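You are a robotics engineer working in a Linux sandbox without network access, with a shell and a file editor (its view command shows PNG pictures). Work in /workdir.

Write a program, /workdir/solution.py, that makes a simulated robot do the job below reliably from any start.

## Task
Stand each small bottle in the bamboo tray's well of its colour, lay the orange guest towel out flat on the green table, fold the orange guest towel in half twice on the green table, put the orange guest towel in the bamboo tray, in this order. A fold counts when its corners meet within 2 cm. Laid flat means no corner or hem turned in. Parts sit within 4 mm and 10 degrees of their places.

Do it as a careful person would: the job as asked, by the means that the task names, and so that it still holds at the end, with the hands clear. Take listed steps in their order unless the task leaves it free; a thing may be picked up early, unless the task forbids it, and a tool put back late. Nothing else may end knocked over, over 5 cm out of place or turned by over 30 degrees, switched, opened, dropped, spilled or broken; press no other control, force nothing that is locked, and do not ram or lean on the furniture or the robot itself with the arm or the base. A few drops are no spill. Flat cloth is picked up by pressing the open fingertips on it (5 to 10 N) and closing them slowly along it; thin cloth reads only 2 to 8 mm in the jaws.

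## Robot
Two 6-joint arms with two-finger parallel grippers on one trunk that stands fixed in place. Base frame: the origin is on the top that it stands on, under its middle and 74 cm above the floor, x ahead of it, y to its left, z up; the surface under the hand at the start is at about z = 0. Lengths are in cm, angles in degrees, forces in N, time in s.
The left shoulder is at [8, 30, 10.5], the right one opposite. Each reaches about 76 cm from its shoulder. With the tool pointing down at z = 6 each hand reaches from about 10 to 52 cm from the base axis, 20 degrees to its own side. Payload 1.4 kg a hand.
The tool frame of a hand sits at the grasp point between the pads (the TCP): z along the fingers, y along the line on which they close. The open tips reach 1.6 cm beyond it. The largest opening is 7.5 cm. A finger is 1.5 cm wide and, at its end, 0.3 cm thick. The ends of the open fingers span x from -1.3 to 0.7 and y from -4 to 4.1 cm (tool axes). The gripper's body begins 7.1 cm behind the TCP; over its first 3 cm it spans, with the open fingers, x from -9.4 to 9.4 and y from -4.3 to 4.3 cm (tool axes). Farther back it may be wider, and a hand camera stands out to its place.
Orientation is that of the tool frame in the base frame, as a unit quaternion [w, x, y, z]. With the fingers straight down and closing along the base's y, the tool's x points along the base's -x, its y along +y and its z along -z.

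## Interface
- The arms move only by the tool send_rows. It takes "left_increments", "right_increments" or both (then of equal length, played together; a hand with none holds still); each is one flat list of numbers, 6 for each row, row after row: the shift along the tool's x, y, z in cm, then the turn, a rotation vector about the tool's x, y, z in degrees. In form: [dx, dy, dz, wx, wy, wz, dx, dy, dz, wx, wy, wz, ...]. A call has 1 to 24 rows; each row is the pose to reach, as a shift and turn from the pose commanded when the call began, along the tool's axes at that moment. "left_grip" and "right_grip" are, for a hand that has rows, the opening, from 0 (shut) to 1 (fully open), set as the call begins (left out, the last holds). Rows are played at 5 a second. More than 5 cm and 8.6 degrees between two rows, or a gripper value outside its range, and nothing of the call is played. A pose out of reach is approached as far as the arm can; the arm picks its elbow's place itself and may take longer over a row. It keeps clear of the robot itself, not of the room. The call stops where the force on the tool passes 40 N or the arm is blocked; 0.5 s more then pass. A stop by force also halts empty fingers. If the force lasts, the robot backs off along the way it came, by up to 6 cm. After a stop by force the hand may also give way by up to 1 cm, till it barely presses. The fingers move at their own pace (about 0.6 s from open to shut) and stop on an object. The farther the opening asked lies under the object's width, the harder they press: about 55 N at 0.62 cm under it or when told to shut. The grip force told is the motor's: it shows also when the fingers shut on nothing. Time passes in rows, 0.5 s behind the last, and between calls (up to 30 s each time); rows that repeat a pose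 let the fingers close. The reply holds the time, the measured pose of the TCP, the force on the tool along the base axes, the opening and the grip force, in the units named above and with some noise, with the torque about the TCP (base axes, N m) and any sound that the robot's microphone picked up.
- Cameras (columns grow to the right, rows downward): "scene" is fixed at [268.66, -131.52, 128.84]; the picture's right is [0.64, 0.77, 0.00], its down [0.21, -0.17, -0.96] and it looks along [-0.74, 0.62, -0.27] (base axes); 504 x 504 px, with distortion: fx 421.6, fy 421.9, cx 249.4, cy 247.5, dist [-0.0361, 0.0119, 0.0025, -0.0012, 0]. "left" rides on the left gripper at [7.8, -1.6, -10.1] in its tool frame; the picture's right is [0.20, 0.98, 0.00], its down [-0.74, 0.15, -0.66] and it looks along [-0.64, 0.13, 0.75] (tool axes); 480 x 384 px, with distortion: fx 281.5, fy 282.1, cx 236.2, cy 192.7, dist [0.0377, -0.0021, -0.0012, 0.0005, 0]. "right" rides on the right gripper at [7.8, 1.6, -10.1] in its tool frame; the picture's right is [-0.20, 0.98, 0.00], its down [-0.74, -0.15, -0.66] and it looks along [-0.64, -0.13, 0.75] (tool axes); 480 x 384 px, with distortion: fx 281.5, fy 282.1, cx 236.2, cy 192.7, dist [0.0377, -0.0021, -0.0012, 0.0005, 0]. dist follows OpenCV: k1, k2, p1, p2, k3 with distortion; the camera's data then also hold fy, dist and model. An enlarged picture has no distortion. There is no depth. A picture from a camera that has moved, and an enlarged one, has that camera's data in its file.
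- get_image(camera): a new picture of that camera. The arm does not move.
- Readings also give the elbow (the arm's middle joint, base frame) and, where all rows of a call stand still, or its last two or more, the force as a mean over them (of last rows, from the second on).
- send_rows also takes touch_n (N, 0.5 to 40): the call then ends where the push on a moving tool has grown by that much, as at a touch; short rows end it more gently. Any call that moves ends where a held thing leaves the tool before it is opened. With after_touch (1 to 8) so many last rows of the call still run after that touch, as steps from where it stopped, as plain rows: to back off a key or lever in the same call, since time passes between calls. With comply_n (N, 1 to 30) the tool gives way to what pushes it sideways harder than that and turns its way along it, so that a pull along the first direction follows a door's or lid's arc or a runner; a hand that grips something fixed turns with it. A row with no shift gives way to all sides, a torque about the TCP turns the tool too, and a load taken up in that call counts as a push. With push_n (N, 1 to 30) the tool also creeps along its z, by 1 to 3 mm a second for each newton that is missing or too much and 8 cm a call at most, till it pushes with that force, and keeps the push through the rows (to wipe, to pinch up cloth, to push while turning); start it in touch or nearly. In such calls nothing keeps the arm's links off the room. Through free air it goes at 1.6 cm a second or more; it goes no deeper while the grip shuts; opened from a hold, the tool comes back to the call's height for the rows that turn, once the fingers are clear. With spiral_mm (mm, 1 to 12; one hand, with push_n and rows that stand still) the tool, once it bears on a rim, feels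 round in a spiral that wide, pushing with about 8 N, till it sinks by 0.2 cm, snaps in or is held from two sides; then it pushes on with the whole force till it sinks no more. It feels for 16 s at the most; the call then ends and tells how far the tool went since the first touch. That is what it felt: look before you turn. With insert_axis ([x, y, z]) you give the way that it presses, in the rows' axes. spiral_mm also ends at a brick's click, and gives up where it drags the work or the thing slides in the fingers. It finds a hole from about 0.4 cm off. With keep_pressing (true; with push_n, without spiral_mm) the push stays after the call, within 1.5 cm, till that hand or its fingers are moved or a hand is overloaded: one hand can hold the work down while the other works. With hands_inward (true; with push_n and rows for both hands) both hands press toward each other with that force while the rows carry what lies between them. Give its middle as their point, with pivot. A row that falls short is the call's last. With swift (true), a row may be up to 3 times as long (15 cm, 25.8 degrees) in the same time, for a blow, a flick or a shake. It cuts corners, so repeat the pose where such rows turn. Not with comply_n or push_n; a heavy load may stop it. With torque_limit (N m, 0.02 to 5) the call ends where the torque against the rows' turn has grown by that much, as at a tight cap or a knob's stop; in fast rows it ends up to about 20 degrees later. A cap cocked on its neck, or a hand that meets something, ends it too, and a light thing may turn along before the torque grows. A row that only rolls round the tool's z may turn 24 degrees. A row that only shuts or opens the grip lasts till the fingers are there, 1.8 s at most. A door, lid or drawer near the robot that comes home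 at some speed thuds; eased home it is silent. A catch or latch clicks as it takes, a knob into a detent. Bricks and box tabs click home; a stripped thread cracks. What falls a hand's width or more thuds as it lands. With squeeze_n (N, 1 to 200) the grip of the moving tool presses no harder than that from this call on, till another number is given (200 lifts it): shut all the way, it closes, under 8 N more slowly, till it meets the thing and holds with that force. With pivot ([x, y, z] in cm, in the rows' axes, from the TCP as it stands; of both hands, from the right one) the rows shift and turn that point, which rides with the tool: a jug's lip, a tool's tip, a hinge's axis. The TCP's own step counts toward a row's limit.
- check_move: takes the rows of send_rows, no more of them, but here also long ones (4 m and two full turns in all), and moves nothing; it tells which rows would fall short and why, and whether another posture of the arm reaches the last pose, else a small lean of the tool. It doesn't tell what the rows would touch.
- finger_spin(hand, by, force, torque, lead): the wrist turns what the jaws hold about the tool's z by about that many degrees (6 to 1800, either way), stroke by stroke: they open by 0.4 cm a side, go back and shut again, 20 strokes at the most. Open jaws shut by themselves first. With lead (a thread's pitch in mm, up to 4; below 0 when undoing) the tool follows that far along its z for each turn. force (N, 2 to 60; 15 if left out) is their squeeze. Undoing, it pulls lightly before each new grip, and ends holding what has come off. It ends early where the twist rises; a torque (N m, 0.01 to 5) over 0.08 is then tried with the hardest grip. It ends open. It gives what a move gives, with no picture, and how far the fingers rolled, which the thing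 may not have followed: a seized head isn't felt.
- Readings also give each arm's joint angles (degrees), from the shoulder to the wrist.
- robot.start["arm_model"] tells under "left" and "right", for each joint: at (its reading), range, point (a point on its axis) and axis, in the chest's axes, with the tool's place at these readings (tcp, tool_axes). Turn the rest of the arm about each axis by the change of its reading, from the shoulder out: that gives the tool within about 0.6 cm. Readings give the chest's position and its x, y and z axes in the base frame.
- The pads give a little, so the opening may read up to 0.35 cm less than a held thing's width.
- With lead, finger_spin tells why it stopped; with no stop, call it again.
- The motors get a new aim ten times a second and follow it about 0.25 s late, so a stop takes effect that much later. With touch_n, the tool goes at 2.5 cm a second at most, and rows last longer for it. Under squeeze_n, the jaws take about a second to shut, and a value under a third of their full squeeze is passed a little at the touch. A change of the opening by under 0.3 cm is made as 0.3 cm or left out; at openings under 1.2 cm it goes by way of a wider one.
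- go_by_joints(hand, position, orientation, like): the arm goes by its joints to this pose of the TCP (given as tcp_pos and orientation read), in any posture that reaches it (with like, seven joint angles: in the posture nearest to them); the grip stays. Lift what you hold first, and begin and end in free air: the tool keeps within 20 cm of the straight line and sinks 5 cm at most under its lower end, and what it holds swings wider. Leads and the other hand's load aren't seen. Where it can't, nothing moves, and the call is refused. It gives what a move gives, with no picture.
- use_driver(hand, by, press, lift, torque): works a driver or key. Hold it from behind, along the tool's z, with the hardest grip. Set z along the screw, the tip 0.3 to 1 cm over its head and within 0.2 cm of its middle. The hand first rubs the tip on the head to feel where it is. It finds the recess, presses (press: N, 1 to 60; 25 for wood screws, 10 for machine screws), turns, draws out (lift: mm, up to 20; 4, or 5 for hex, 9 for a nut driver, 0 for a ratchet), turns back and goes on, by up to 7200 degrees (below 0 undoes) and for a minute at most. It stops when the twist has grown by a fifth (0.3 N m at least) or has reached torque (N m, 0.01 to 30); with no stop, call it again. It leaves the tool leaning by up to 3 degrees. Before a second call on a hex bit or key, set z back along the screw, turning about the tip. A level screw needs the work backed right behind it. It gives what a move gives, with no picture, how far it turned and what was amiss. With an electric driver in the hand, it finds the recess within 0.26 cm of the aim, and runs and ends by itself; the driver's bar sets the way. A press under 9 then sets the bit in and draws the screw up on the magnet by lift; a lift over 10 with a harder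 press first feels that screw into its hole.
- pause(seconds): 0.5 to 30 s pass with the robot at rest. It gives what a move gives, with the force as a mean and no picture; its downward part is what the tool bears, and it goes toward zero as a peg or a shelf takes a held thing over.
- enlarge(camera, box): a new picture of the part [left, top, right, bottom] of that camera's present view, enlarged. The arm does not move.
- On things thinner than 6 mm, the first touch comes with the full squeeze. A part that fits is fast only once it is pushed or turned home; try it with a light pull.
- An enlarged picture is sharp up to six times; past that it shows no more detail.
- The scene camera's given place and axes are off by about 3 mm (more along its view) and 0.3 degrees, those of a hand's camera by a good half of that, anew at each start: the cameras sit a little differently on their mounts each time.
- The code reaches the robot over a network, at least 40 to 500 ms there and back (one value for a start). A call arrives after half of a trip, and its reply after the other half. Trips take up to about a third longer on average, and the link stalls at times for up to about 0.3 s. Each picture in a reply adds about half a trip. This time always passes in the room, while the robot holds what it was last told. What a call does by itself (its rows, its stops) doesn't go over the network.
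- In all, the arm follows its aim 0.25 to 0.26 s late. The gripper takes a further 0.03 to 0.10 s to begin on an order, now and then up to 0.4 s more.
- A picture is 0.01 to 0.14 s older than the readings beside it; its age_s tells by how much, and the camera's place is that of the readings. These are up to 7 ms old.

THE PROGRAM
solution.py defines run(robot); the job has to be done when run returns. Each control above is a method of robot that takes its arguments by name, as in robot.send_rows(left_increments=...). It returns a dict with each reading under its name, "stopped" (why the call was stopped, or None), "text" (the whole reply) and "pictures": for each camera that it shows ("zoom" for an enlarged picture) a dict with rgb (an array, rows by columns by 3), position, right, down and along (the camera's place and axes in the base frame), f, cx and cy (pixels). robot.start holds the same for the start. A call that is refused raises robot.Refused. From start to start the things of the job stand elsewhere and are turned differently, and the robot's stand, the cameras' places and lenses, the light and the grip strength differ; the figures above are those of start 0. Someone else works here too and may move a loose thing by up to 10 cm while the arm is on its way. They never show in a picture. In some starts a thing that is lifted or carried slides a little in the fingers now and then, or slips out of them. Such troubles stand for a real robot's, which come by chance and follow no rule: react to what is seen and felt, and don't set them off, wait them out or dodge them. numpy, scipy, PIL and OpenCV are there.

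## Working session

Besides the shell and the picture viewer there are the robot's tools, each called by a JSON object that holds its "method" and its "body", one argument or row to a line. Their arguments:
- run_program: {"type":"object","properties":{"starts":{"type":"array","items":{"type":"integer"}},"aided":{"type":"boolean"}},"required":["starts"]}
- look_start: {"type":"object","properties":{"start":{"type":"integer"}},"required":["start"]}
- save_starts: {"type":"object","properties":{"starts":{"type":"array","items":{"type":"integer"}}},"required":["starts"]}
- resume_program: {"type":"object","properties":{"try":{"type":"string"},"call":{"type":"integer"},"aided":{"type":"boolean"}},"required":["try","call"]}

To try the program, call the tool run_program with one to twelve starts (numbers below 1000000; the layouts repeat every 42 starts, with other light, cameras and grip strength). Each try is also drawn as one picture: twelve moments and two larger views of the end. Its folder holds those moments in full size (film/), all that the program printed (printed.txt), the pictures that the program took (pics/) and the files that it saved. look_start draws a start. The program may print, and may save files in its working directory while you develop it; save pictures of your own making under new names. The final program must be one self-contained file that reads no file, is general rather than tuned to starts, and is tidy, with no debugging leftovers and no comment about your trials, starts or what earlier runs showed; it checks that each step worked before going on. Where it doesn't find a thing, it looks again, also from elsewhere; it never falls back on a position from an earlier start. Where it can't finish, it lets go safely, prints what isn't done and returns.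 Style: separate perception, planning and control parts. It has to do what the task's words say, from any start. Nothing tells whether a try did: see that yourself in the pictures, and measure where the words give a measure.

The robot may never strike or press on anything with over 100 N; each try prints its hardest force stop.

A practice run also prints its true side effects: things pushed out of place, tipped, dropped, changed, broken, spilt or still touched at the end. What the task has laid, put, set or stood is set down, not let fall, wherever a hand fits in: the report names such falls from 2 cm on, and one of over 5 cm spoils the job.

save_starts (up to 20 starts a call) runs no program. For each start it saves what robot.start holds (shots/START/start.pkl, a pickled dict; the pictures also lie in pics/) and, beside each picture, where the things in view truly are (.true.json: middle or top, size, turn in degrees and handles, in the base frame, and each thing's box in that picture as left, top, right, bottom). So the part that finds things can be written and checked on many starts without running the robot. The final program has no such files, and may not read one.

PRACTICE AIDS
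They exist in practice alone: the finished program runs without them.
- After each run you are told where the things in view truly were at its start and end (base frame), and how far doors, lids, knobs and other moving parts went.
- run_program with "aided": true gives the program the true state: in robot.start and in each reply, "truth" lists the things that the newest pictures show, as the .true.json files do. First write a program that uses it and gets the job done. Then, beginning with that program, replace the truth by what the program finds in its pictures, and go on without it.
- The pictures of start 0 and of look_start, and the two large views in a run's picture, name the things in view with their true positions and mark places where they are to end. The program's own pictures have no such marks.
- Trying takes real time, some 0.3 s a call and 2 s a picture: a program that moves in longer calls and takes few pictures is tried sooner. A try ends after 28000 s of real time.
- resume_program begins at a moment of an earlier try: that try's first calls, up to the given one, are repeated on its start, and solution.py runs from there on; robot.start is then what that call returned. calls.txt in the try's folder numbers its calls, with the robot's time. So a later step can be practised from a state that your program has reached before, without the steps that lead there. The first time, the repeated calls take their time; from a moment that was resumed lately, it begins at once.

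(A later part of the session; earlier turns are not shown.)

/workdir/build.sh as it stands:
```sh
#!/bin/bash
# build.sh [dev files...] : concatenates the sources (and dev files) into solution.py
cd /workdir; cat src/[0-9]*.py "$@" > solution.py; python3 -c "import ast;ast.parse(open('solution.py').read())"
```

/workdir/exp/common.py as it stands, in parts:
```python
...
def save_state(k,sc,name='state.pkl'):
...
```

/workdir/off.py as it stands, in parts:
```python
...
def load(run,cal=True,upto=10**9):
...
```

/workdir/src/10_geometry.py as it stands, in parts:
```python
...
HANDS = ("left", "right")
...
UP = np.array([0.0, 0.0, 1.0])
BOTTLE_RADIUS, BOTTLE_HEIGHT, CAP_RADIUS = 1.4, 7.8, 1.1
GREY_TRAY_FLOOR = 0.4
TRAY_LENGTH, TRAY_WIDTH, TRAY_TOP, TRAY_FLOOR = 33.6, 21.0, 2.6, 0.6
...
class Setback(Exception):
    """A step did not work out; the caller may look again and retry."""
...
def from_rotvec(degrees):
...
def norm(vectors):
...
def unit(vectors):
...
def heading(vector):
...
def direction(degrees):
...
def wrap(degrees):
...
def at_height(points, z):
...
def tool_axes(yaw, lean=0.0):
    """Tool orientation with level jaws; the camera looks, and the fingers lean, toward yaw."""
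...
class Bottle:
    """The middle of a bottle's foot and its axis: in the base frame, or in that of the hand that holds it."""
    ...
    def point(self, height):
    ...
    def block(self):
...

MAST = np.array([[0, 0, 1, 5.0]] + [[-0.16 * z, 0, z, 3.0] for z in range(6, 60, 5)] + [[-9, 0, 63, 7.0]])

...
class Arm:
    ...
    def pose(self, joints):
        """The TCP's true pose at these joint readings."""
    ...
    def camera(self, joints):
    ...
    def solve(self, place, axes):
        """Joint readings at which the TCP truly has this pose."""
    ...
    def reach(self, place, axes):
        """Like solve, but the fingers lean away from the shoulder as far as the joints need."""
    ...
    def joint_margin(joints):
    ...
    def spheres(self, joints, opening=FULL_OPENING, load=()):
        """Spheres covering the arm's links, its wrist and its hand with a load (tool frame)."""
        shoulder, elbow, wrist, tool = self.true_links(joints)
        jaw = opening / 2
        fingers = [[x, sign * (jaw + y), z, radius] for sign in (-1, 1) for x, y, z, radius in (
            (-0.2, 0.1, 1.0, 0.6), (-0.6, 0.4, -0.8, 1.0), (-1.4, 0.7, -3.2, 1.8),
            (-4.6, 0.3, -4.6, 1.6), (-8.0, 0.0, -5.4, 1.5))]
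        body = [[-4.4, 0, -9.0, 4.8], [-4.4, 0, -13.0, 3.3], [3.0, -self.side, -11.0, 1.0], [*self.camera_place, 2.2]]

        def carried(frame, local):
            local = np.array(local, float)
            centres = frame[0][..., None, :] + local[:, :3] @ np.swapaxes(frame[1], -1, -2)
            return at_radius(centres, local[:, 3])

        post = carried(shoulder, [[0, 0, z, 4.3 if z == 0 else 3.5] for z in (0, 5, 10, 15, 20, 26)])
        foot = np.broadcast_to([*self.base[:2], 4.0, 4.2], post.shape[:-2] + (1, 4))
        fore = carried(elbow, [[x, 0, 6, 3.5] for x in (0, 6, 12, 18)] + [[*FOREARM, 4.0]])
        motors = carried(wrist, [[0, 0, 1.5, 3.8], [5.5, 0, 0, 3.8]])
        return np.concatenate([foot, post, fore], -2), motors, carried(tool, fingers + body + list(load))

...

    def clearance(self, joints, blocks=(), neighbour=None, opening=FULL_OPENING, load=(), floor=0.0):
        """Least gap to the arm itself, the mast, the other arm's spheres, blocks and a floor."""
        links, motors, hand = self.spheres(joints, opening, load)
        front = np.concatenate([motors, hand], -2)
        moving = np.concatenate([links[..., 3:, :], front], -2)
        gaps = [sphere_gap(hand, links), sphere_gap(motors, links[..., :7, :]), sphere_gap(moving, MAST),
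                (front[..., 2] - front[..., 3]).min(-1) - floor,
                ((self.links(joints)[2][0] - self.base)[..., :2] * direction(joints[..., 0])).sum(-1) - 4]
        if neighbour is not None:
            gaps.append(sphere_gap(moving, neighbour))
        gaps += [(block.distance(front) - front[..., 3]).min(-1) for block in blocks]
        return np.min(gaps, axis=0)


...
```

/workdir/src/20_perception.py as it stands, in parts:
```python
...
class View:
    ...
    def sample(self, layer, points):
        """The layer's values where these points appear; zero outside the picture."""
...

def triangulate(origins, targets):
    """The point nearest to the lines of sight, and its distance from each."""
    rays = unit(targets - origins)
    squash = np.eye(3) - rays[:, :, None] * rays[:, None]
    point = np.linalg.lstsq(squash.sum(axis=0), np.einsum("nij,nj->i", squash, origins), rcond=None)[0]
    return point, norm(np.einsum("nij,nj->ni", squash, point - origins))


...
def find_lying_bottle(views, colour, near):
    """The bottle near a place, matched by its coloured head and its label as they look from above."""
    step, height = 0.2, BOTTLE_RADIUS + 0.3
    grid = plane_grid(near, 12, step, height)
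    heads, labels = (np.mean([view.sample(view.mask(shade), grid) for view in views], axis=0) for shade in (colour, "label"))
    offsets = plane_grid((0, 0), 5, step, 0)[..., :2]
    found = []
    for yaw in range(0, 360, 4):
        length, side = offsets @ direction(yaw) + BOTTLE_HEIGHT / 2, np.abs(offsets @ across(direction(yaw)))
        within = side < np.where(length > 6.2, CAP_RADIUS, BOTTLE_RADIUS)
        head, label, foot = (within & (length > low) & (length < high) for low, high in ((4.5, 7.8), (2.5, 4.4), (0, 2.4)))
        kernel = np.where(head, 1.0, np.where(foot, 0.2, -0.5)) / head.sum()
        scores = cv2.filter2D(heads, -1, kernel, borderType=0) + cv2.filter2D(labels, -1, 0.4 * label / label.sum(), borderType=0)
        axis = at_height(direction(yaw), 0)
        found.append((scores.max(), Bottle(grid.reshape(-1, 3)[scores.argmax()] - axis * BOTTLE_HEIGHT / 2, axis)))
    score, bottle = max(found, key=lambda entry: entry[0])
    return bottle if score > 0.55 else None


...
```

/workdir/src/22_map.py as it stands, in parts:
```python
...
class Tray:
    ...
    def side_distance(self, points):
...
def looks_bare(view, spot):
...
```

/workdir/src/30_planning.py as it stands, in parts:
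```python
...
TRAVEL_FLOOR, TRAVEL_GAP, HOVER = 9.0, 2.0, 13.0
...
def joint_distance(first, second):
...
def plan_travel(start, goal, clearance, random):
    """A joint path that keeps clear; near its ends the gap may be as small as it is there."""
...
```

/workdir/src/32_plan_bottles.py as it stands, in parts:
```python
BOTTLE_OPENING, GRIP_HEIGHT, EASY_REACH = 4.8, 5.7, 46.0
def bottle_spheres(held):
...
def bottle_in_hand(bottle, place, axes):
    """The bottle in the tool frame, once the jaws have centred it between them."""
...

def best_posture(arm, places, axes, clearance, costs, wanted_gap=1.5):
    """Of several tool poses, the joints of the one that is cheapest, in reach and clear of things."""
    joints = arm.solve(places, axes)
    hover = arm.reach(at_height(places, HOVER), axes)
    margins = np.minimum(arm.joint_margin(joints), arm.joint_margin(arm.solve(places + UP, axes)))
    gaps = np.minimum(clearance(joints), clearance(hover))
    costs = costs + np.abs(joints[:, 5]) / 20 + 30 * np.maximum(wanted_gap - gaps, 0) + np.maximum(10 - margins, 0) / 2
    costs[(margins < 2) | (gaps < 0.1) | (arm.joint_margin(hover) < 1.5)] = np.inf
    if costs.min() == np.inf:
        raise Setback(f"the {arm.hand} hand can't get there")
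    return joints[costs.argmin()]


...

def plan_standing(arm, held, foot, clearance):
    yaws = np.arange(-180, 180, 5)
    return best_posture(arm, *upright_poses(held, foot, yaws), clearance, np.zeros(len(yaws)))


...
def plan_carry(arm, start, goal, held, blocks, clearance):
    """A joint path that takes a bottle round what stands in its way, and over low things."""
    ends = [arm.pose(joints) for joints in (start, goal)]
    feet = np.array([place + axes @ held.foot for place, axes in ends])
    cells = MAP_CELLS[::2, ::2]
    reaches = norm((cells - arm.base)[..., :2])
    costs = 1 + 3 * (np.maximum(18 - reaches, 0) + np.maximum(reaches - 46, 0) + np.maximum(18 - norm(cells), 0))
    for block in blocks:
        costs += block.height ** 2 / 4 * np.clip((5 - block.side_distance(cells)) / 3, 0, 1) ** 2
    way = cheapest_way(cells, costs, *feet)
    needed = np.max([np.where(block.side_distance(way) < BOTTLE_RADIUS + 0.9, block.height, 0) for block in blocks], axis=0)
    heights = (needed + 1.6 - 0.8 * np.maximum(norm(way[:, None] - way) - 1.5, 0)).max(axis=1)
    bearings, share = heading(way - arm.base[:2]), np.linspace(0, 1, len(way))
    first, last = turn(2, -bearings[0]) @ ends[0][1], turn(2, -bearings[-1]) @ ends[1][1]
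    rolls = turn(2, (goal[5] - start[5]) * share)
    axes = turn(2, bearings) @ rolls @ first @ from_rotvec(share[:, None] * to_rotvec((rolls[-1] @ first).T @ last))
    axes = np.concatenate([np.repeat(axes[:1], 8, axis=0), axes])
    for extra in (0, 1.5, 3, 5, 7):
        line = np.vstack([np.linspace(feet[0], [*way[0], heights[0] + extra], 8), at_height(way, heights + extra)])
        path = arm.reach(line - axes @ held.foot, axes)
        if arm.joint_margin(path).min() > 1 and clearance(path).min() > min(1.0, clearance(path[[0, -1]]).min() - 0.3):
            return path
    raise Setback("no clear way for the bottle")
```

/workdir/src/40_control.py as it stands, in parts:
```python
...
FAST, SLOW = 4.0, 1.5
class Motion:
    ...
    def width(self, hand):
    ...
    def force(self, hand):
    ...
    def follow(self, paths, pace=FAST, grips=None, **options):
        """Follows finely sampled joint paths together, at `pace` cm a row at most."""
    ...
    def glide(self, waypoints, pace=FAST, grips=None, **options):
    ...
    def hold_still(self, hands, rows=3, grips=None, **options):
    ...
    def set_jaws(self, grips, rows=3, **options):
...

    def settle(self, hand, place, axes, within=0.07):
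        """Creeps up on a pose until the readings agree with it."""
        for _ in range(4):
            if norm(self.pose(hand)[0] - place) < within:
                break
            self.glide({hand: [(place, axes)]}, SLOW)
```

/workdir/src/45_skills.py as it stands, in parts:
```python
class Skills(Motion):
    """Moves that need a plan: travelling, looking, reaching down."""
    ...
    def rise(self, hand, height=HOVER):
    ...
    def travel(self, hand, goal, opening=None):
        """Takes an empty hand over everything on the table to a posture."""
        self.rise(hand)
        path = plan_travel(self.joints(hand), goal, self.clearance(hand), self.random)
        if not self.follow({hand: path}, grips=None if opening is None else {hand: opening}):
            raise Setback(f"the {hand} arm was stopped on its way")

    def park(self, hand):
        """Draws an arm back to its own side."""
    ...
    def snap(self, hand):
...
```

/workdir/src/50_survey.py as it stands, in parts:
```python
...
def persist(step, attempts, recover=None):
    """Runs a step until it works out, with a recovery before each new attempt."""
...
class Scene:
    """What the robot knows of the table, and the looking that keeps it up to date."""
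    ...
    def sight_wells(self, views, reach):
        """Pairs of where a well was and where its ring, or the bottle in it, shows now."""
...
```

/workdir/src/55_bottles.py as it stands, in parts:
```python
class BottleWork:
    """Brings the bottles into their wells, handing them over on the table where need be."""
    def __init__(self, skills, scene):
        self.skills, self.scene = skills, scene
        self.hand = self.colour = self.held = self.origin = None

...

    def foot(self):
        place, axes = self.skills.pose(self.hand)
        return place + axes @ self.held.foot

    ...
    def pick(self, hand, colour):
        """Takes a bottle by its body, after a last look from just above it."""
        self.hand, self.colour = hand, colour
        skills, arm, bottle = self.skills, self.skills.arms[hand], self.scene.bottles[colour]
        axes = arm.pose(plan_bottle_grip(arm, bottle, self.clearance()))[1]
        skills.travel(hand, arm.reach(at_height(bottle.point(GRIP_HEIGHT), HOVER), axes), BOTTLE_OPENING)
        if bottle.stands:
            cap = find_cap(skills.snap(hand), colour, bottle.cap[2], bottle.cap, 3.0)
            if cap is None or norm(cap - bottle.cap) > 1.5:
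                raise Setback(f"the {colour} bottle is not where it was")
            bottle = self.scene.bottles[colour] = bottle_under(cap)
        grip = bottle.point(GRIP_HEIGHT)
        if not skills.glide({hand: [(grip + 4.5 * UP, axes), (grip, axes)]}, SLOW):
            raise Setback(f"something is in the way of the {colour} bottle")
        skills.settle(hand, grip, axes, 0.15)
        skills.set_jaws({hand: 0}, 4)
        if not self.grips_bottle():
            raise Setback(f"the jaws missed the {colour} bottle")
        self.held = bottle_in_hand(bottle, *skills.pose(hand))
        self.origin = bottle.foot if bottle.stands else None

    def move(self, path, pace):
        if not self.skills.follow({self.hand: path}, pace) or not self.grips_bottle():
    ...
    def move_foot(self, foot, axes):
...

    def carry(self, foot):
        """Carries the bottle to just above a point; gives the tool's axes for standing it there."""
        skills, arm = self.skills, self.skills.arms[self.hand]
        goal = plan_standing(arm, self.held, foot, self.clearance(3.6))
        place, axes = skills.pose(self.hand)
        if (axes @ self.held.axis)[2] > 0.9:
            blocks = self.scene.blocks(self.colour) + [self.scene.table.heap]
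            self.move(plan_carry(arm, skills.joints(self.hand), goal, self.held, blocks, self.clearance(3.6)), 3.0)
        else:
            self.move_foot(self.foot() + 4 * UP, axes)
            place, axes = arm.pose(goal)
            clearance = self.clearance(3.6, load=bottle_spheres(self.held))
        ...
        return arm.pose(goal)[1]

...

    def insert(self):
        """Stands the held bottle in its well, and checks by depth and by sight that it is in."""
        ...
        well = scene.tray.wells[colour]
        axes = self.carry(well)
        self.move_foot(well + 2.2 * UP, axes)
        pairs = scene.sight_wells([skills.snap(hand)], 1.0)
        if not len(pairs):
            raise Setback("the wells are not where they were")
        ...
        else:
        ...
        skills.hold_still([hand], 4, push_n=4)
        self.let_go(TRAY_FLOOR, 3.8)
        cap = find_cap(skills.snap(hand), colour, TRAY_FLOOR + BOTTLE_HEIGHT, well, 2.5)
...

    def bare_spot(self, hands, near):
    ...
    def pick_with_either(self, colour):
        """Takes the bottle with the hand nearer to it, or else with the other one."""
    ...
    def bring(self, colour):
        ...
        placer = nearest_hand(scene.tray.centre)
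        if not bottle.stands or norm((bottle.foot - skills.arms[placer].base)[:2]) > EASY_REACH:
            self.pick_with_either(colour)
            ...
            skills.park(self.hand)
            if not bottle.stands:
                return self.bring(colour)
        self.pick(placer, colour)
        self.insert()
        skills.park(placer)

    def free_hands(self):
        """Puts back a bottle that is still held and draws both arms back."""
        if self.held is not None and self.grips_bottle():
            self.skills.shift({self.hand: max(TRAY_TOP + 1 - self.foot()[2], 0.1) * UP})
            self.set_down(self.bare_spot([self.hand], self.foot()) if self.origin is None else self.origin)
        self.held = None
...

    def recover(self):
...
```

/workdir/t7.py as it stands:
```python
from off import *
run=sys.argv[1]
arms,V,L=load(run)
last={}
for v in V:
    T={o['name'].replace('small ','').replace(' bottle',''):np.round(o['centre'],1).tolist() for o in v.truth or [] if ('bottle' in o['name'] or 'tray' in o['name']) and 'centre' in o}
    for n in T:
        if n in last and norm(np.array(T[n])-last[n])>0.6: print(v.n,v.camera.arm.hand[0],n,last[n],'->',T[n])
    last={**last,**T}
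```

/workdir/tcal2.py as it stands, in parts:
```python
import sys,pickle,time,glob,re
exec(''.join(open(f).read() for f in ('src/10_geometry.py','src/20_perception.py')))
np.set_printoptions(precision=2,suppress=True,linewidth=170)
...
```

```bash
cd /workdir; python3 - <<'EOF'
p='src/10_geometry.py';s=open(p).read()
s=s.replace("MAST = np.array([[0, 0, 1, 5.0]] + [[-0.16 * z, 0, z, 3.0] for z in range(6, 60, 5)] + [[-9, 0, 63, 7.0]])",
"MAST = np.array([[0, 0, 1, 7.0]] + [[-0.16 * z, 0, z, 4.0] for z in range(6, 60, 5)] + [[-9, 0, 63, 7.0]])")
s=s.replace("""        foot = np.broadcast_to([*self.base[:2], 4.0, 4.2], post.shape[:-2] + (1, 4))
""","""        foot = np.array([[0, 0, 4.0, 5.4], [0, 6.5, 0, 5.6], [0, -6.5, 0, 5.6]]) + [*self.base[:2], 0, 0]
        foot = np.broadcast_to(foot, post.shape[:-2] + foot.shape)
""")
s=s.replace("links[..., 3:, :], front","links[..., 5:, :], front").replace("links[..., :7, :]","links[..., :9, :]")
open(p,'w').write(s)

p='src/20_perception.py';s=open(p).read()
s=s.replace('''def triangulate(''','''def measure_slide(view, held):
    """How far a held bottle has slid along its axis, by the upper edge of its label; None if that is not seen."""
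    arm, heights = view.camera.arm, np.arange(1.0, 6.2, 0.1)
    facing = unit(arm.camera_place - held.axis * (arm.camera_place @ held.axis))
    surface = BOTTLE_RADIUS * direction(np.arange(-40, 41, 10)) @ [facing, np.cross(held.axis, facing)]
    place, axes = arm.pose(view.joints)
    saturation = np.percentile(view.sample(view.hsv[1], place + (held.point(heights)[:, None] + surface) @ axes.T), 30, axis=1)
    below, above = (np.convolve(saturation, np.ones(6) / 6, "valid")[part] for part in (slice(None, -6), slice(6, None)))
    steps = (above - below) * (below < 0.25)
    return LABEL_TOP - heights[steps.argmax() + 6] if steps.max() > 0.12 else None


def triangulate(''')
s=s.replace("((4.5, 7.8), (2.5, 4.4), (0, 2.4)))","((LABEL_TOP, BOTTLE_HEIGHT), (LABEL_FOOT, LABEL_TOP), (0, LABEL_FOOT)))")
s=s.replace("        head, label, foot = (within & (length > low) & (length < high) for low, high in ((LABEL_TOP, BOTTLE_HEIGHT), (LABEL_FOOT, LABEL_TOP), (0, LABEL_FOOT)))",
"        foot, label, head = (within & (length > low) & (length < high)\n                             for low, high in itertools.pairwise((0, LABEL_FOOT, LABEL_TOP, BOTTLE_HEIGHT)))")
open(p,'w').write(s)
p='src/10_geometry.py';s=open(p).read()
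s=s.replace("GREY_TRAY_FLOOR = 0.4","LABEL_FOOT, LABEL_TOP = 2.6, 4.45\nGREY_TRAY_FLOOR = 0.4");open(p,'w').write(s)

p='src/40_control.py';s=open(p).read()
s=s[:s.index("    def settle(")]+'''    def settle(self, hand, place, axes, within=0.07):
        """Creeps up on a pose until the readings agree with it or something resists; gives the miss."""
        for _ in range(4):
            if norm(self.pose(hand)[0] - place) < within or norm(self.force(hand)) > 7:
                break
            self.glide({hand: [(place, axes)]}, SLOW)
        return norm(self.pose(hand)[0] - place)
'''
open(p,'w').write(s)
p='src/45_skills.py';s=open(p).read()
s=s.replace('''        if not self.follow({hand: path}, grips=None if opening is None else {hand: opening}):
            raise Setback(f"the {hand} arm was stopped on its way")''','''        moved = self.follow({hand: path}, grips=None if opening is None else {hand: opening})
        if not moved or joint_distance(self.joints(hand), goal) > 15:
            raise Setback(f"the {hand} arm was stopped on its way")''')
open(p,'w').write(s)

p='src/32_plan_bottles.py';s=open(p).read()
old=s[s.index('def best_posture'):s.index('def plan_standing')]
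new='''def best_posture(arm, places, axes, clearance, costs):
    """Of several tool poses, the joints of the one that is cheapest, in reach and clear of things."""
    joints = arm.solve(places, axes)
    hover = arm.reach(at_height(places, HOVER), axes)
    margins = np.minimum(arm.joint_margin(joints), arm.joint_margin(arm.solve(places + UP, axes)))
    gaps = np.minimum(clearance(joints), clearance(hover))
    costs = costs + np.abs(joints[:, 5]) / 20 + 30 * np.maximum(1.5 - gaps, 0) + np.maximum(10 - margins, 0) / 2
    costs[(margins < 2) | (gaps < 0.1) | (arm.joint_margin(hover) < 1.5)] = np.inf
    if costs.min() == np.inf:
        raise Setback(f"the {arm.hand} hand can't get there")
    return joints[costs.argmin()]


def plan_bottle_grip(arm, bottle, clearance):
    """The posture to grip a bottle in; at one that lies, the fingers lean toward its foot if they can."""
    if bottle.stands:
        yaws, leans = np.mgrid[-180:180:10, 0:40:5].reshape(2, -1)
        costs = leans / 2
    else:
        backward, leans = np.meshgrid([1, -1], np.arange(-20, 39, 2))
        backward, leans = backward.ravel(), leans.ravel()
        yaws, costs = heading(bottle.axis) + 90 * (1 + backward), 40.0 - backward * leans
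    return best_posture(arm, np.tile(bottle.point(GRIP_HEIGHT), (len(yaws), 1)), tool_axes(yaws, leans), clearance, costs)


def plan_lying(arm, held, place, clearance):
    """The posture that lays a held bottle down with its foot away from the arm, where it is easy to stand up."""
    lean = np.degrees(np.arctan2(held.axis[2], held.axis[0]))
    lean, flipped = wrap(2 * lean) / 2, held.axis[0] < 0
    yaws = np.arange(-180, 180, 5)
    costs = np.abs(wrap(yaws + 180 * flipped - heading(place - arm.base)))
    return best_posture(arm, np.tile(place, (len(yaws), 1)), tool_axes(yaws, -lean), clearance, costs / 2)


'''
s=s.replace(old,new)
s=s.replace("costs += block.height ** 2 / 4 * np.clip","costs += (4 + block.height ** 2 / 4) * np.clip")
s=s.replace("block.height, 0) for block in blocks], axis=0)\n    heights","block.height + 0.8, 0) for block in blocks], axis=0)\n    heights")
open(p,'w').write(s)

p='src/55_bottles.py';s=open(p).read()
old=s[s.index('    def clearance('):s.index('    def foot(')]
s=s.replace(old,'''    def clearance(self, opening=BOTTLE_OPENING, floor=-0.8, **more):
        return self.skills.clearance(self.hand, floor, blocks=self.scene.blocks(self.colour), opening=opening, **more)

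''')
s=s.replace('''        if not skills.glide({hand: [(grip + 4.5 * UP, axes), (grip, axes)]}, SLOW):
            raise Setback(f"something is in the way of the {colour} bottle")
        skills.settle(hand, grip, axes, 0.15)
''','''        moved = skills.glide({hand: [(grip + 4.5 * UP, axes), (grip, axes)]}, SLOW)
        if not moved or skills.settle(hand, grip, axes, 0.15) > 0.7:
            raise Setback(f"something is in the way of the {colour} bottle")
''')
old=s[s.index('    def carry('):s.index('    def insert(')]
new='''    def check_hold(self):
        """Looks at the held bottle; if it has slid, the hold is corrected and the step given up."""
        view = self.skills.snap(self.hand)
        slide = measure_slide(view, self.held)
        if slide is None or abs(slide) > 0.45 or self.skills.width(self.hand) < 2.45:
            self.held = Bottle(self.held.point(-3.0 if slide is None else -1.6 * slide), self.held.axis)
            raise Setback(f"the {self.colour} bottle has slid in the jaws")
        return view

    def swing_over(self, goal):
        """Turns a bottle that lay on the table, in the air, until it is just above its place."""
        skills, arm = self.skills, self.skills.arms[self.hand]
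        self.move_foot(self.foot() + 4 * UP, skills.pose(self.hand)[1])
        place, axes = arm.pose(goal)
        clearance = self.clearance(3.6, 0.0, load=bottle_spheres(self.held))
        self.move(plan_travel(skills.joints(self.hand), arm.reach(place + 2.5 * UP, axes), clearance, skills.random), 3.0)

    def carry(self, foot, check_before=None):
        """Carries the bottle to just above a point; gives the tool's axes for standing it there.

        Before it passes over the block `check_before`, its hold is checked.
        """
        skills, arm = self.skills, self.skills.arms[self.hand]
        goal = plan_standing(arm, self.held, foot, self.clearance(3.6))
        if (skills.pose(self.hand)[1] @ self.held.axis)[2] < 0.8:
            self.swing_over(goal)
            return arm.pose(goal)[1]
        blocks = self.scene.blocks(self.colour) + [self.scene.table.heap]
        path = plan_carry(arm, skills.joints(self.hand), goal, self.held, blocks, self.clearance(3.6))
        first = 0 if check_before is None else (check_before.side_distance(arm.pose(path)[0]) < 4).argmax()
        if first > 8:
            self.move(path[:first + 1], 3.0)
            self.check_hold()
            path = path[first:]
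        self.move(path, 3.0)
        return arm.pose(goal)[1]

    def let_go(self, opening):
        self.skills.set_jaws({self.hand: opening})
        self.held = None
        self.skills.rise(self.hand)

    def set_down(self, foot, check=True):
        axes = self.carry(foot)
        if check and not looks_bare(self.check_hold(), foot):
            raise Setback("something lies where the bottle was to stand")
        self.move_foot(foot + 0.8 * UP, axes)
        if axes[2, 2] < -0.9:
            self.skills.hold_still([self.hand], 8 if check else 16, push_n=4)
        else:
            self.move_foot(foot, axes)
        self.scene.bottles[self.colour] = Bottle(at_height(self.foot(), foot[2]), UP)
        self.let_go(BOTTLE_OPENING)

    def stand_up(self):
        """Stands up a bottle that lay, or at least lays it down the way that allows it."""
        skills, arm = self.skills, self.skills.arms[self.hand]
        spot = self.bare_spot([self.hand], self.foot())
        try:
            plan_standing(arm, self.held, spot, self.clearance(3.6))
        except Setback:
            place, axes = arm.pose(goal := plan_lying(arm, self.held, at_height(spot, 1.9), self.clearance()))
            self.swing_over(goal)
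            skills.glide({self.hand: [(place, axes)]}, SLOW)
            self.scene.bottles[self.colour] = Bottle(self.foot(), axes @ self.held.axis)
            self.let_go(BOTTLE_OPENING)
            raise Setback(f"the {self.colour} bottle had to be turned first") from None
        self.set_down(spot, check=False)

'''
s=s.replace(old,new)
s=s.replace("axes = self.carry(well)\n        self.move_foot(well + 2.2 * UP, axes)\n        pairs = scene.sight_wells([skills.snap(hand)], 1.0)","axes = self.carry(well, scene.tray.block)\n        self.move_foot(well + 2.4 * UP, axes)\n        pairs = scene.sight_wells([self.check_hold()], 1.0)")
s=s.replace("self.let_go(TRAY_FLOOR, 3.8)","self.let_go(3.8)")
old=s[s.index('        if not bottle.stands or norm((bottle.foot'):s.index('        self.pick(placer, colour)')]
s=s.replace(old,'''        if not bottle.stands:
            self.pick_with_either(colour)
            self.stand_up()
            skills.park(self.hand)
        if norm((scene.bottles[colour].foot - skills.arms[placer].base)[:2]) > EASY_REACH:
            self.pick_with_either(colour)
            self.set_down(self.bare_spot(HANDS, well))
            skills.park(self.hand)
''')
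s=s.replace("self.set_down(self.bare_spot([self.hand], self.foot()) if self.origin is None else self.origin)","self.set_down(self.bare_spot(HANDS, self.foot()) if self.origin is None else self.origin, check=False)")
open(p,'w').write(s)
EOF
cat > t10.py <<'EOF'
from off import *
held=Bottle(np.array([0,0,5.7]),np.array([0,0,-1.]))
for run in ('021_start39','021_start17','021_start32','021_start26','020_start3','020_start8','020_start1'):
  arms,V,L=load(run);o=[]
  tr=pickle.load(open(f'runs/{run}/trace.pkl','rb')) if run[2]=='1' else None
  for v in V:
    h=v.camera.arm.hand;p=v.camera.arm.pose(v.joints)[0]
    if any(norm(np.array(t['centre'])-p+[0,0,1.8])<2 for t in v.truth or [] if 'bottle' in t['name'] and 'centre' in t):
        s=measure_slide(v,held);o.append(f"{v.n}{h[0]}:{s if s is None else round(s,2)}")
  print(run,*o)
for R,ax in ((tool_axes(0,10),[1,0,0.]),(tool_axes(0,10),[-1,0,0.]),(tool_axes(0,-15),[1,0,0.])):
    b=Bottle(np.array([30,20,1.7]),np.array(ax));h=bottle_in_hand(b,b.point(5.7),R);q=plan_lying(arms['left'],h,np.array([35,15,1.9]),lambda j:arms['left'].clearance(j,floor=-.8,opening=4.8));print(arms['left'].pose(q)[1]@h.axis,q)
EOF
python3 t10.py
```

```text
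021_start39 115r:0.15 128l:-0.15 142r:-0.25 507l:-0.15 520l:0.25 537l:0.25 554r:-0.05
021_start17 117r:0.25 129l:-0.05 144r:-0.05 156l:-0.25 169r:0.05 181l:-0.15 270l:-0.15 283r:-0.15 295l:0.05
021_start32 116r:0.15 129l:-0.35 144r:-0.25 157l:-0.55 176r:0.35 189l:-0.25 205r:0.15 217l:-0.25 232r:-0.05 244l:-0.35
021_start26 116r:0.05 128l:-0.05 143r:0.05 155l:-0.05 170r:-0.05 182l:0.15 196r:0.15 208l:-0.05 222r:-0.05 234l:0.05
020_start3 118r:-0.25 132l:0.35 147r:0.15 488l:0.05 504r:0.05 516l:-0.05 533r:0.15 547l:-0.05 562r:-0.05 576l:0.05
020_start8 116r:-0.15 128l:-0.35 142r:0.15 202r:-0.15 261r:0.05 324r:-0.15 387r:-0.15 446r:-0.25 521r:-0.05
020_start1 116r:0.05 129l:1.35 144r:0.25 205r:None 282r:0.05 345r:0.05 404r:-0.05 416l:1.15 431r:-0.05 443l:-0.05 460r:-0.65 473l:-0.25 488r:-0.05 501l:-0.15
[-0.77 -0.64  0.  ] [ -30.49   15.11  110.72   56.53   -7.77 -107.59]
[-0.87  0.5   0.  ] [-28.17  15.66 110.22  43.01   1.3    0.4 ]
[-0.91 -0.42  0.  ] [ -42.17    7.24  126.11   39.64   15.47 -111.36]
```

```bash
cd /workdir; python3 - <<'EOF'
p='src/20_perception.py';s=open(p).read()
old=s[s.index('def measure_slide('):s.index('def triangulate(')]
new='''def measure_slide(before, after, held):
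    """How far a held bottle has slid down between two views, by its label; None if it has also tilted."""
    arm = before.camera.arm
    facing = unit(arm.camera_place - held.axis * (arm.camera_place @ held.axis))
    surface = BOTTLE_RADIUS * direction(np.arange(-45, 46, 5)) @ [facing, np.cross(held.axis, facing)]
    step, highest = 0.05, LABEL_TOP + 0.8

    def unwrapped(view, top, bottom):
        place, axes = arm.pose(view.joints)
        points = place + (held.point(np.arange(top, bottom, -step))[:, None] + surface) @ axes.T
        return cv2.GaussianBlur(view.sample(view.image.min(axis=2), points), (0, 0), 1.5)

    scores = cv2.matchTemplate(unwrapped(after, highest + 0.5, -1.5), unwrapped(before, highest, LABEL_FOOT - 0.4),
                               cv2.TM_CCOEFF_NORMED)[:, 0]
    return scores.argmax() * step - 0.5 if scores.max() > 0.6 else None


'''
s=s.replace(old,new);open(p,'w').write(s)
p='src/55_bottles.py';s=open(p).read()
s=s.replace("self.hand = self.colour = self.held = self.origin = None","self.hand = self.colour = self.held = self.origin = self.first_view = None")
s=s.replace("        self.origin = bottle.foot if bottle.stands else None\n","        self.origin = bottle.foot if bottle.stands else None\n        self.first_view = skills.snap(hand)\n")
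s=s.replace("measure_slide(view, self.held)","measure_slide(self.first_view, view, self.held)").replace("abs(slide) > 0.45","abs(slide) > 0.22").replace("-1.6 * slide","-slide")
s=s.replace('''        if slide is None or abs(slide) > 0.22 or self.skills.width(self.hand) < 2.45:
''','''        print("slide",slide)
        if slide is None or abs(slide) > 0.22 or self.skills.width(self.hand) < 2.45:
''')
open(p,'w').write(s)
EOF
cat > exp/e7.py <<'EOF'
@guarded
def run(robot):
    """topples bottles on purpose and lets the recovery deal with them"""
    k=Skills(robot);sc=Scene(k)
    persist(sc.survey,3);print('surveyed',robot.n,k.readings['clock']);save_state(k,sc)
    B=BottleWork(k,sc);rng=np.random.default_rng(int(abs(sc.tray.centre[0])*100))
    for colour in ('purple','yellow','blue'):
        def drop():
            B.pick_with_either(colour);spot=B.bare_spot(HANDS,np.array([25,-10,0]))+[2,-3,0];axes=B.carry(spot);p,_=k.pose(B.hand)
            a=rng.uniform(0,360);k.glide({B.hand:[(p-0.6*UP,from_rotvec(at_height(direction(a),0)*28)@axes)]},SLOW)
            sc.bottles[colour]=Bottle(B.foot(),UP);B.let_go(7.5)
        try: drop()
        except Setback as e: print('drop',e)
        B.recover();print(colour,sc.bottles[colour],robot.n)
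        persist(lambda:B.bring(colour),7,B.recover);print('in',robot.n)
    B.run();print('bottles done',robot.n,k.readings['clock']);save_state(k,sc)
EOF
./build.sh exp/common.py exp/e7.py
```

```text
(no output)
```

{"method": "run_program", "body": {
  "starts": [1,39,14],
  "aided": true
}}

```text
start 1: the program ran to its end; ended at 1057 s after 572 calls; force stops 0; side effects: none; picture: runs/023_start1/film.png
truly, at the start (base frame, cm): bamboo tray middle [37.5, 28.3, 1.3], turned 102.0 degrees; small hand cream bottle middle [42.3, -31.2, 4.3], turned 75.0 degrees; small bath foam bottle middle [49.6, -39.6, 4.3], turned 75.0 degrees; small shower gel bottle middle [48.3, -32.8, 4.3], turned 75.0 degrees; small sun lotion bottle middle [37.7, -36.3, 4.3], turned 75.0 degrees; small pillow mist bottle middle [43.7, -38.0, 4.3], turned 75.0 degrees; orange guest towel middle [40.5, -7.4, 2.0], its own corners [[37.7, -16.3, 0.3], [45.3, -4.3, 0.3], [49.2, 0.9, 2.8], [32.4, -15.0, 0.3]], 27% lying open; green table top [28.0, -5.0, 0.0], turned 90.0 degrees; bamboo tray top [40.2, 28.8, 0.6], turned 102.0 degrees; small grey tray middle [44.5, -35.0, 0.7], turned 75.0 degrees
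truly, at the end (base frame, cm): bamboo tray middle [37.5, 28.3, 1.3], turned 102.0 degrees; small hand cream bottle middle [42.3, -31.2, 4.3], turned 75.0 degrees; small bath foam bottle middle [49.6, -39.6, 4.3], turned 75.0 degrees; small shower gel bottle middle [48.3, -32.8, 4.3], turned 75.0 degrees; small sun lotion bottle middle [14.6, 7.5, 1.4], turned -5.0 degrees; small pillow mist bottle middle [22.3, 33.6, 4.5], turned -72.0 degrees; orange guest towel middle [40.5, -7.4, 2.0], its own corners [[37.7, -16.3, 0.3], [45.3, -4.3, 0.3], [49.2, 0.9, 2.8], [32.4, -15.0, 0.3]], 27% lying open; green table top [28.0, -5.0, 0.0], turned 90.0 degrees; bamboo tray top [40.2, 28.8, 0.6], turned 102.0 degrees; small grey tray middle [44.5, -35.0, 0.7], turned 75.0 degrees
surveyed 112 201.5
purple Bottle(foot=array([25.88, -4.01,  1.7 ]), axis=array([-0.91, -0.41,  0.  ])) 190
slide 0.0
slide 0.0
in 221
STOPPED 229 stopped in row 6 (right hand): the held thing left the tool; the commanded pose is now the
yellow Bottle(foot=array([20.53,  2.94,  1.7 ]), axis=array([-0.17, -0.98,  0.  ])) 297
Trying again: the right hand can't get there.
STOPPED 366 stopped in row 8 (left hand): the held thing left the tool; the commanded pose is now the 
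Trying again: the yellow bottle did not get there.
Trying again: the right hand can't get there.
Trying again: the right hand can't get there.
Trying again: the left arm was stopped on its way.
Trying again: the left arm was stopped on its way.
FAILED 572 Setback('the left arm was stopped on its way') ['run:1492', 'persist:1082', 'recover:1398', 'free_hands:1395', 'park:1055', 'travel:1051']

start 39: the program ran to its end; ended at 1473 s after 820 calls; force stops 0; side effects: none; picture: runs/023_start39/film.png
truly, at the start (base frame, cm): bamboo tray middle [24.2, 58.1, 1.3], turned 78.0 degrees; small hand cream bottle middle [28.0, -8.3, 4.3], turned 107.0 degrees; small bath foam bottle middle [38.7, -11.5, 4.3], turned 107.0 degrees; small shower gel bottle middle [33.9, -6.5, 4.3], turned 107.0 degrees; small sun lotion bottle middle [26.8, -15.1, 4.3], turned 107.0 degrees; small pillow mist bottle middle [32.7, -13.3, 4.3], turned 107.0 degrees; orange guest towel middle [35.5, 17.6, 2.0], its own corners [[32.7, 8.7, 0.3], [40.3, 20.7, 0.3], [44.2, 25.9, 2.8], [27.4, 10.0, 0.3]], 27% lying open; green table top [23.0, 20.0, 0.0], turned 90.0 degrees; bamboo tray top [26.8, 57.5, 0.6], turned 78.0 degrees; small grey tray middle [31.8, -10.3, 0.7], turned 107.0 degrees
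truly, at the end (base frame, cm): bamboo tray middle [24.2, 58.1, 1.3], turned 78.0 degrees; small hand cream bottle middle [28.0, -8.3, 4.3], turned 107.0 degrees; small bath foam bottle middle [38.7, -11.5, 4.3], turned 107.0 degrees; small shower gel bottle middle [33.9, -6.5, 4.3], turned 107.0 degrees; small sun lotion bottle middle [32.4, 4.2, 1.4], turned -147.0 degrees; orange guest towel middle [35.5, 17.6, 2.0], its own corners [[32.7, 8.7, 0.3], [40.3, 20.7, 0.3], [44.2, 25.9, 2.8], [27.4, 10.0, 0.3]], 27% lying open; green table top [23.0, 20.0, 0.0], turned 90.0 degrees; bamboo tray top [26.8, 57.5, 0.6], turned 78.0 degrees; small grey tray middle [31.8, -10.3, 0.7], turned 107.0 degrees
surveyed 110 189.0
purple Bottle(foot=array([24.36,  3.29,  1.7 ]), axis=array([-0.03, -1.  ,  0.  ])) 182
Trying again: the purple bottle had to be turned first.
Trying again: the jaws missed the purple bottle.
slide 0.0
slide 0.0
slide 0.0
in 365
yellow Bottle(foot=array([34.21,  0.62,  1.7 ]), axis=array([-0.56,  0.83,  0.  ])) 439
Trying again: the right hand can't get there.
Trying again: the right hand can't get there.
Trying again: the right hand can't get there.
Trying again: the right hand can't get there.
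Trying again: the right hand can't get there.
Trying again: the right hand can't get there.
FAILED 820 Setback("the right hand can't get there") ['run:1492', 'persist:1083', '<lambda>:1492', 'bring:1376', 'pick_with_either:1367', 'pick:1234', 'plan_bottle_grip:856', 'best_posture:843']

start 14: the program ran to its end; ended at 1031 s after 491 calls; force stops 0; side effects: none; picture: runs/023_start14/film.png
truly, at the start (base frame, cm): bamboo tray middle [41.9, 22.9, 1.3], turned 91.0 degrees; small hand cream bottle middle [38.6, -32.3, 4.3], turned 72.0 degrees; small bath foam bottle middle [45.5, -41.1, 4.3], turned 72.0 degrees; small shower gel bottle middle [44.5, -34.2, 4.3], turned 72.0 degrees; small sun lotion bottle middle [33.7, -37.2, 4.3], turned 72.0 degrees; small pillow mist bottle middle [39.6, -39.1, 4.3], turned 72.0 degrees; orange guest towel middle [40.5, -7.4, 2.0], its own corners [[37.7, -16.3, 0.3], [45.3, -4.3, 0.3], [49.2, 0.9, 2.8], [32.4, -15.0, 0.3]], 27% lying open; green table top [28.0, -5.0, 0.0], turned 90.0 degrees; bamboo tray top [44.6, 23.0, 0.6], turned 91.0 degrees; small grey tray middle [40.6, -36.2, 0.7], turned 72.0 degrees
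truly, at the end (base frame, cm): bamboo tray middle [41.9, 23.0, 1.3], turned 91.0 degrees; small hand cream bottle middle [28.1, 14.7, 4.5], turned 167.0 degrees; small bath foam bottle middle [28.1, 18.8, 4.5], turned -174.0 degrees; small shower gel bottle middle [28.0, 22.9, 4.5], turned 144.0 degrees; small sun lotion bottle middle [27.9, 27.0, 4.5], turned 14.0 degrees; orange guest towel middle [40.5, -7.4, 2.0], its own corners [[37.7, -16.3, 0.3], [45.3, -4.3, 0.3], [49.2, 0.9, 2.8], [32.4, -15.0, 0.3]], 27% lying open; green table top [28.0, -5.0, 0.0], turned 90.0 degrees; bamboo tray top [44.6, 23.0, 0.6], turned 91.0 degrees; small grey tray middle [40.6, -36.2, 0.7], turned 72.0 degrees
surveyed 109 208.9
purple Bottle(foot=array([19.19, -2.73,  1.7 ]), axis=array([ 0.5 , -0.87,  0.  ])) 182
slide 0.0
slide 0.0
in 212
yellow Bottle(foot=array([31.4 , -4.31,  1.7 ]), axis=array([-0.72,  0.69,  0.  ])) 284
slide 0.0
slide 0.0
in 317
blue Bottle(foot=array([25.99, -8.23,  1.7 ]), axis=array([-0.5 ,  0.87,  0.  ])) 388
slide 0.0
slide 0.0
slide 0.0
in 431
slide 0.0
slide 0.0
slide 0.0
slide 0.050000000000000044
slide 0.0
slide 0.0
bottles done 491 1030.7
```

```bash
cd /workdir; python3 t7.py 023_start1 | grep sun; python3 tr.py 023_start1 358 368;  python3 tr.py 023_start1 556 572; python3 t7.py 023_start39 | grep pillow; python3 tr.py 023_start39 182 300 | grep -B3 -A4 "'grip': 0.0}"
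```

```text
238 l sun lotion [37.6, -36.4, 4.3] -> [20.0, -0.6, 1.4]
364 l sun lotion [20.0, -0.6, 1.4] -> [19.4, -0.3, 1.4]
374 l sun lotion [19.4, -0.3, 1.4] -> [18.9, 2.5, 1.4]
359 r rows 15 p [ 32.51 -22.24  18.87] q [ 29   4  89  81 -16  34] F [-0.4  0.4 -0.7] w 7.5 {'grip': 1.0} 
360 r rows 15 p [ 27.91 -40.79  18.76] q [-25  -5  95  80   0   0] F [-1.4  0.7 -1.5] w 7.5 {'grip': 1.0} 
361 l rows 19 p [19.29 -2.14 13.28] q [-76  29  68  85  12 -20] F [-0.9  1.4 -1.2] w 4.8 {'grip': 0.64} 
362 l rows 10 p [19.37 -1.88  2.16] q [-75  45  71  80  10 -21] F [ 1.4 -6.3 10.5] w 4.77  
363 l rows 4 p [19.14 -1.74  2.11] q [-76  45  72  81  10 -21] F [-0.9 -2.3  8.2] w 2.66 {'grip': 0.0} 
365 l rows 5 p [19.37 -2.07  5.48] q [-75  43  68  85  10 -22] F [-0.2  0.3 -1.4] w 2.66  
366 l rows 15 p [19.95  5.2   9.19] q [-51  -1 114  54 -27 -38] F [ 1.2 -1.7  1.3] w 0.0  nd): the held thing left the tool; the comman
367 l rows 3 p [19.95  5.21  9.17] q [-51  -1 114  54 -26 -38] F [-0.2  0.1 -0.3] w 4.84 {'grip': 0.64} 
368 l rows 3 p [19.87  5.11 12.9 ] q [-51  -2 106  63 -26 -37] F [ 0.3  0.6 -0.8] w 4.84  
556 l rows 20 p [25.83 26.58 22.5 ] q [-49 -24 111  83  36 -50] F [-0.2  0.6 -0.9] w 7.5 {'grip': 1.0} 
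557 l rows 20 p [27.78 39.75 18.24] q [25 -5 95 80  0  0] F [-2.7 -2.1 -0.6] w 7.5 {'grip': 1.0} 
558 l rows 18 p [18.69  0.71 13.  ] q [-73  25  75  85   8 -12] F [-0.4  1.5  0.3] w 4.8 {'grip': 0.64} 
559 l rows 10 p [18.99  0.57  2.12] q [-72  42  78  78   7 -13] F [-0.1 -2.6 10.1] w 4.8  
560 l rows 4 p [18.66  0.62  2.1 ] q [-73  42  78  79   6 -13] F [-0.9 -1.8  7.1] w 2.66 {'grip': 0.0} 
562 l rows 5 p [18.98  0.51  5.51] q [-72  39  74  84   7 -13] F [ 0.   0.2 -0.9] w 2.66  
563 l rows 16 p [15.11 13.62  8.29] q [-15 -48 158  46 -65 -62] F [-0.5  0.5 -0.3] w 2.07  
564 l rows 4 p [14.9  13.32  6.52] q [-16 -49 163  38 -65 -59] F [1.2 0.9 0.6] w 2.07  
565 l rows 3 p [15.2  13.39  5.73] q [-15 -47 165  36 -66 -60] F [-2.3  2.  10.7] w 2.07  
566 l rows 3 p [15.21 13.38  5.77] q [-15 -47 165  36 -66 -60] F [-0.4 -0.2  0.1] w 4.77 {'grip': 0.64} 
567 l rows 4 p [14.96 13.39 13.  ] q [-16 -50 149  55 -66 -61] F [ 0.5 -0.6 -1.3] w 4.77  
568 l rows 20 p [15.3  13.52 13.13] q [-15 -49 148  55 -65 -60] F [-0.3 -1.  -0.8] w 7.48 {'grip': 1.0} 
569 l rows 3 p [15.3  13.52 13.14] q [-15 -49 148  55 -65 -60] F [-0.6 -0.7 -0.7] w 7.48 {'grip': 1.0} 
570 l rows 20 p [15.3  13.52 13.14] q [-15 -49 148  55 -65 -60] F [-0.5 -0.4 -0.5] w 7.48 {'grip': 1.0} 
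571 l rows 3 p [15.3  13.52 13.14] q [-15 -49 148  55 -65 -60] F [-0.7 -0.6 -0.6] w 7.48 {'grip': 1.0} 
572 l rows 20 p [15.31 13.52 13.15] q [-15 -49 148  55 -65 -60] F [-1.4 -0.8 -1.1] w 7.48 {'grip': 1.0} 
126 l pillow mist [32.8, -13.3, 4.3] -> [24.3, -0.4, 1.4]
199 l pillow mist [24.1, -0.3, 1.4] -> [36.2, -24.5, 1.4]
267 l pillow mist [36.2, -24.5, 1.4] -> [30.6, -23.9, 1.4]
336 r pillow mist [30.5, -23.9, 1.4] -> [23.4, -31.1, 3.9]
341 r pillow mist [23.4, -31.1, 3.9] -> [19.1, 2.8, 5.4]
348 l pillow mist [19.1, 2.8, 5.4] -> [19.1, 2.7, 3.9]
355 l pillow mist [19.1, 2.8, 3.9] -> [8.1, 47.3, 7.4]
358 l pillow mist [8.1, 47.3, 7.4] -> [12.2, 69.7, 8.4]
364 l pillow mist [12.2, 69.7, 8.4] -> [12.3, 69.0, 4.5]
183 r rows 18 p [24.49 -2.47 13.14] q [58 12 89 68  5 27] F [-0.2  0.   0.5] w 4.79 {'grip': 0.64} 
184 r rows 10 p [24.03 -2.34  1.84] q [ 59  16 109  44   5  27] F [0.6 1.  4.5] w 4.79  
185 r rows 3 p [24.18 -2.42  1.8 ] q [ 58  16 109  44   5  27] F [0.6 1.8 4.7] w 4.79  
186 r rows 4 p [23.97 -2.46  1.8 ] q [ 58  16 109  44   6  27] F [-0.3  1.6  6.2] w 2.66 {'grip': 0.0} 
188 r rows 5 p [23.97 -2.43  5.47] q [ 58  14 104  52   6  27] F [ 1.4  0.2 -0.9] w 2.66  
189 r rows 14 p [ 34.06 -23.98   4.5 ] q [ 12   5 117  46   0  -4] F [-1.   0.6 -0.4] w 2.66  
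190 r rows 4 p [ 34.03 -23.99   1.92] q [ 12   7 121  40   0  -4] F [0.7 0.2 0. ] w 2.66  
191 r rows 3 p [ 34.12 -24.     1.87] q [ 12   7 121  40   0  -4] F [0.9 0.8 0.4] w 4.78 {'grip': 0.64} 
--
256 r rows 10 p [ 37.96 -24.51   1.84] q [ 9 43 76 80  1 -3] F [0.3 0.3 0.4] w 4.78  
257 r rows 3 p [ 37.92 -24.4    1.68] q [ 9 43 77 79  1 -3] F [3.9 0.4 4.2] w 4.76  
258 r rows 3 p [ 38.01 -24.38   1.67] q [ 9 43 76 79  1 -3] F [-3.8  0.1  1.2] w 4.78  
259 r rows 4 p [ 38.   -24.31   1.68] q [ 9 43 76 79  1 -4] F [ 0.1 -0.1  1.5] w 0.0 {'grip': 0.0} 
260 r rows 3 p [ 38.05 -24.57   1.7 ] q [ 9 43 76 79  0 -3] F [-0.9 -0.9  1.2] w 4.82 {'grip': 0.64} 
261 r rows 6 p [ 38.19 -24.29  12.86] q [ 9 25 73 85  1 -4] F [3.6 0.8 0.7] w 4.82  
262 r rows 8 p [ 27.86 -39.93  18.22] q [-25  -5  96  80   0   0] F [ 1.4 -0.4  1.5] w 7.5 {'grip': 1.0} 
263 l rows 3 p [27.68 39.51 18.08] q [25 -6 96 79  0  0] F [-0.1  0.3 -0.2] w 7.5 {'grip': 1.0} 
```

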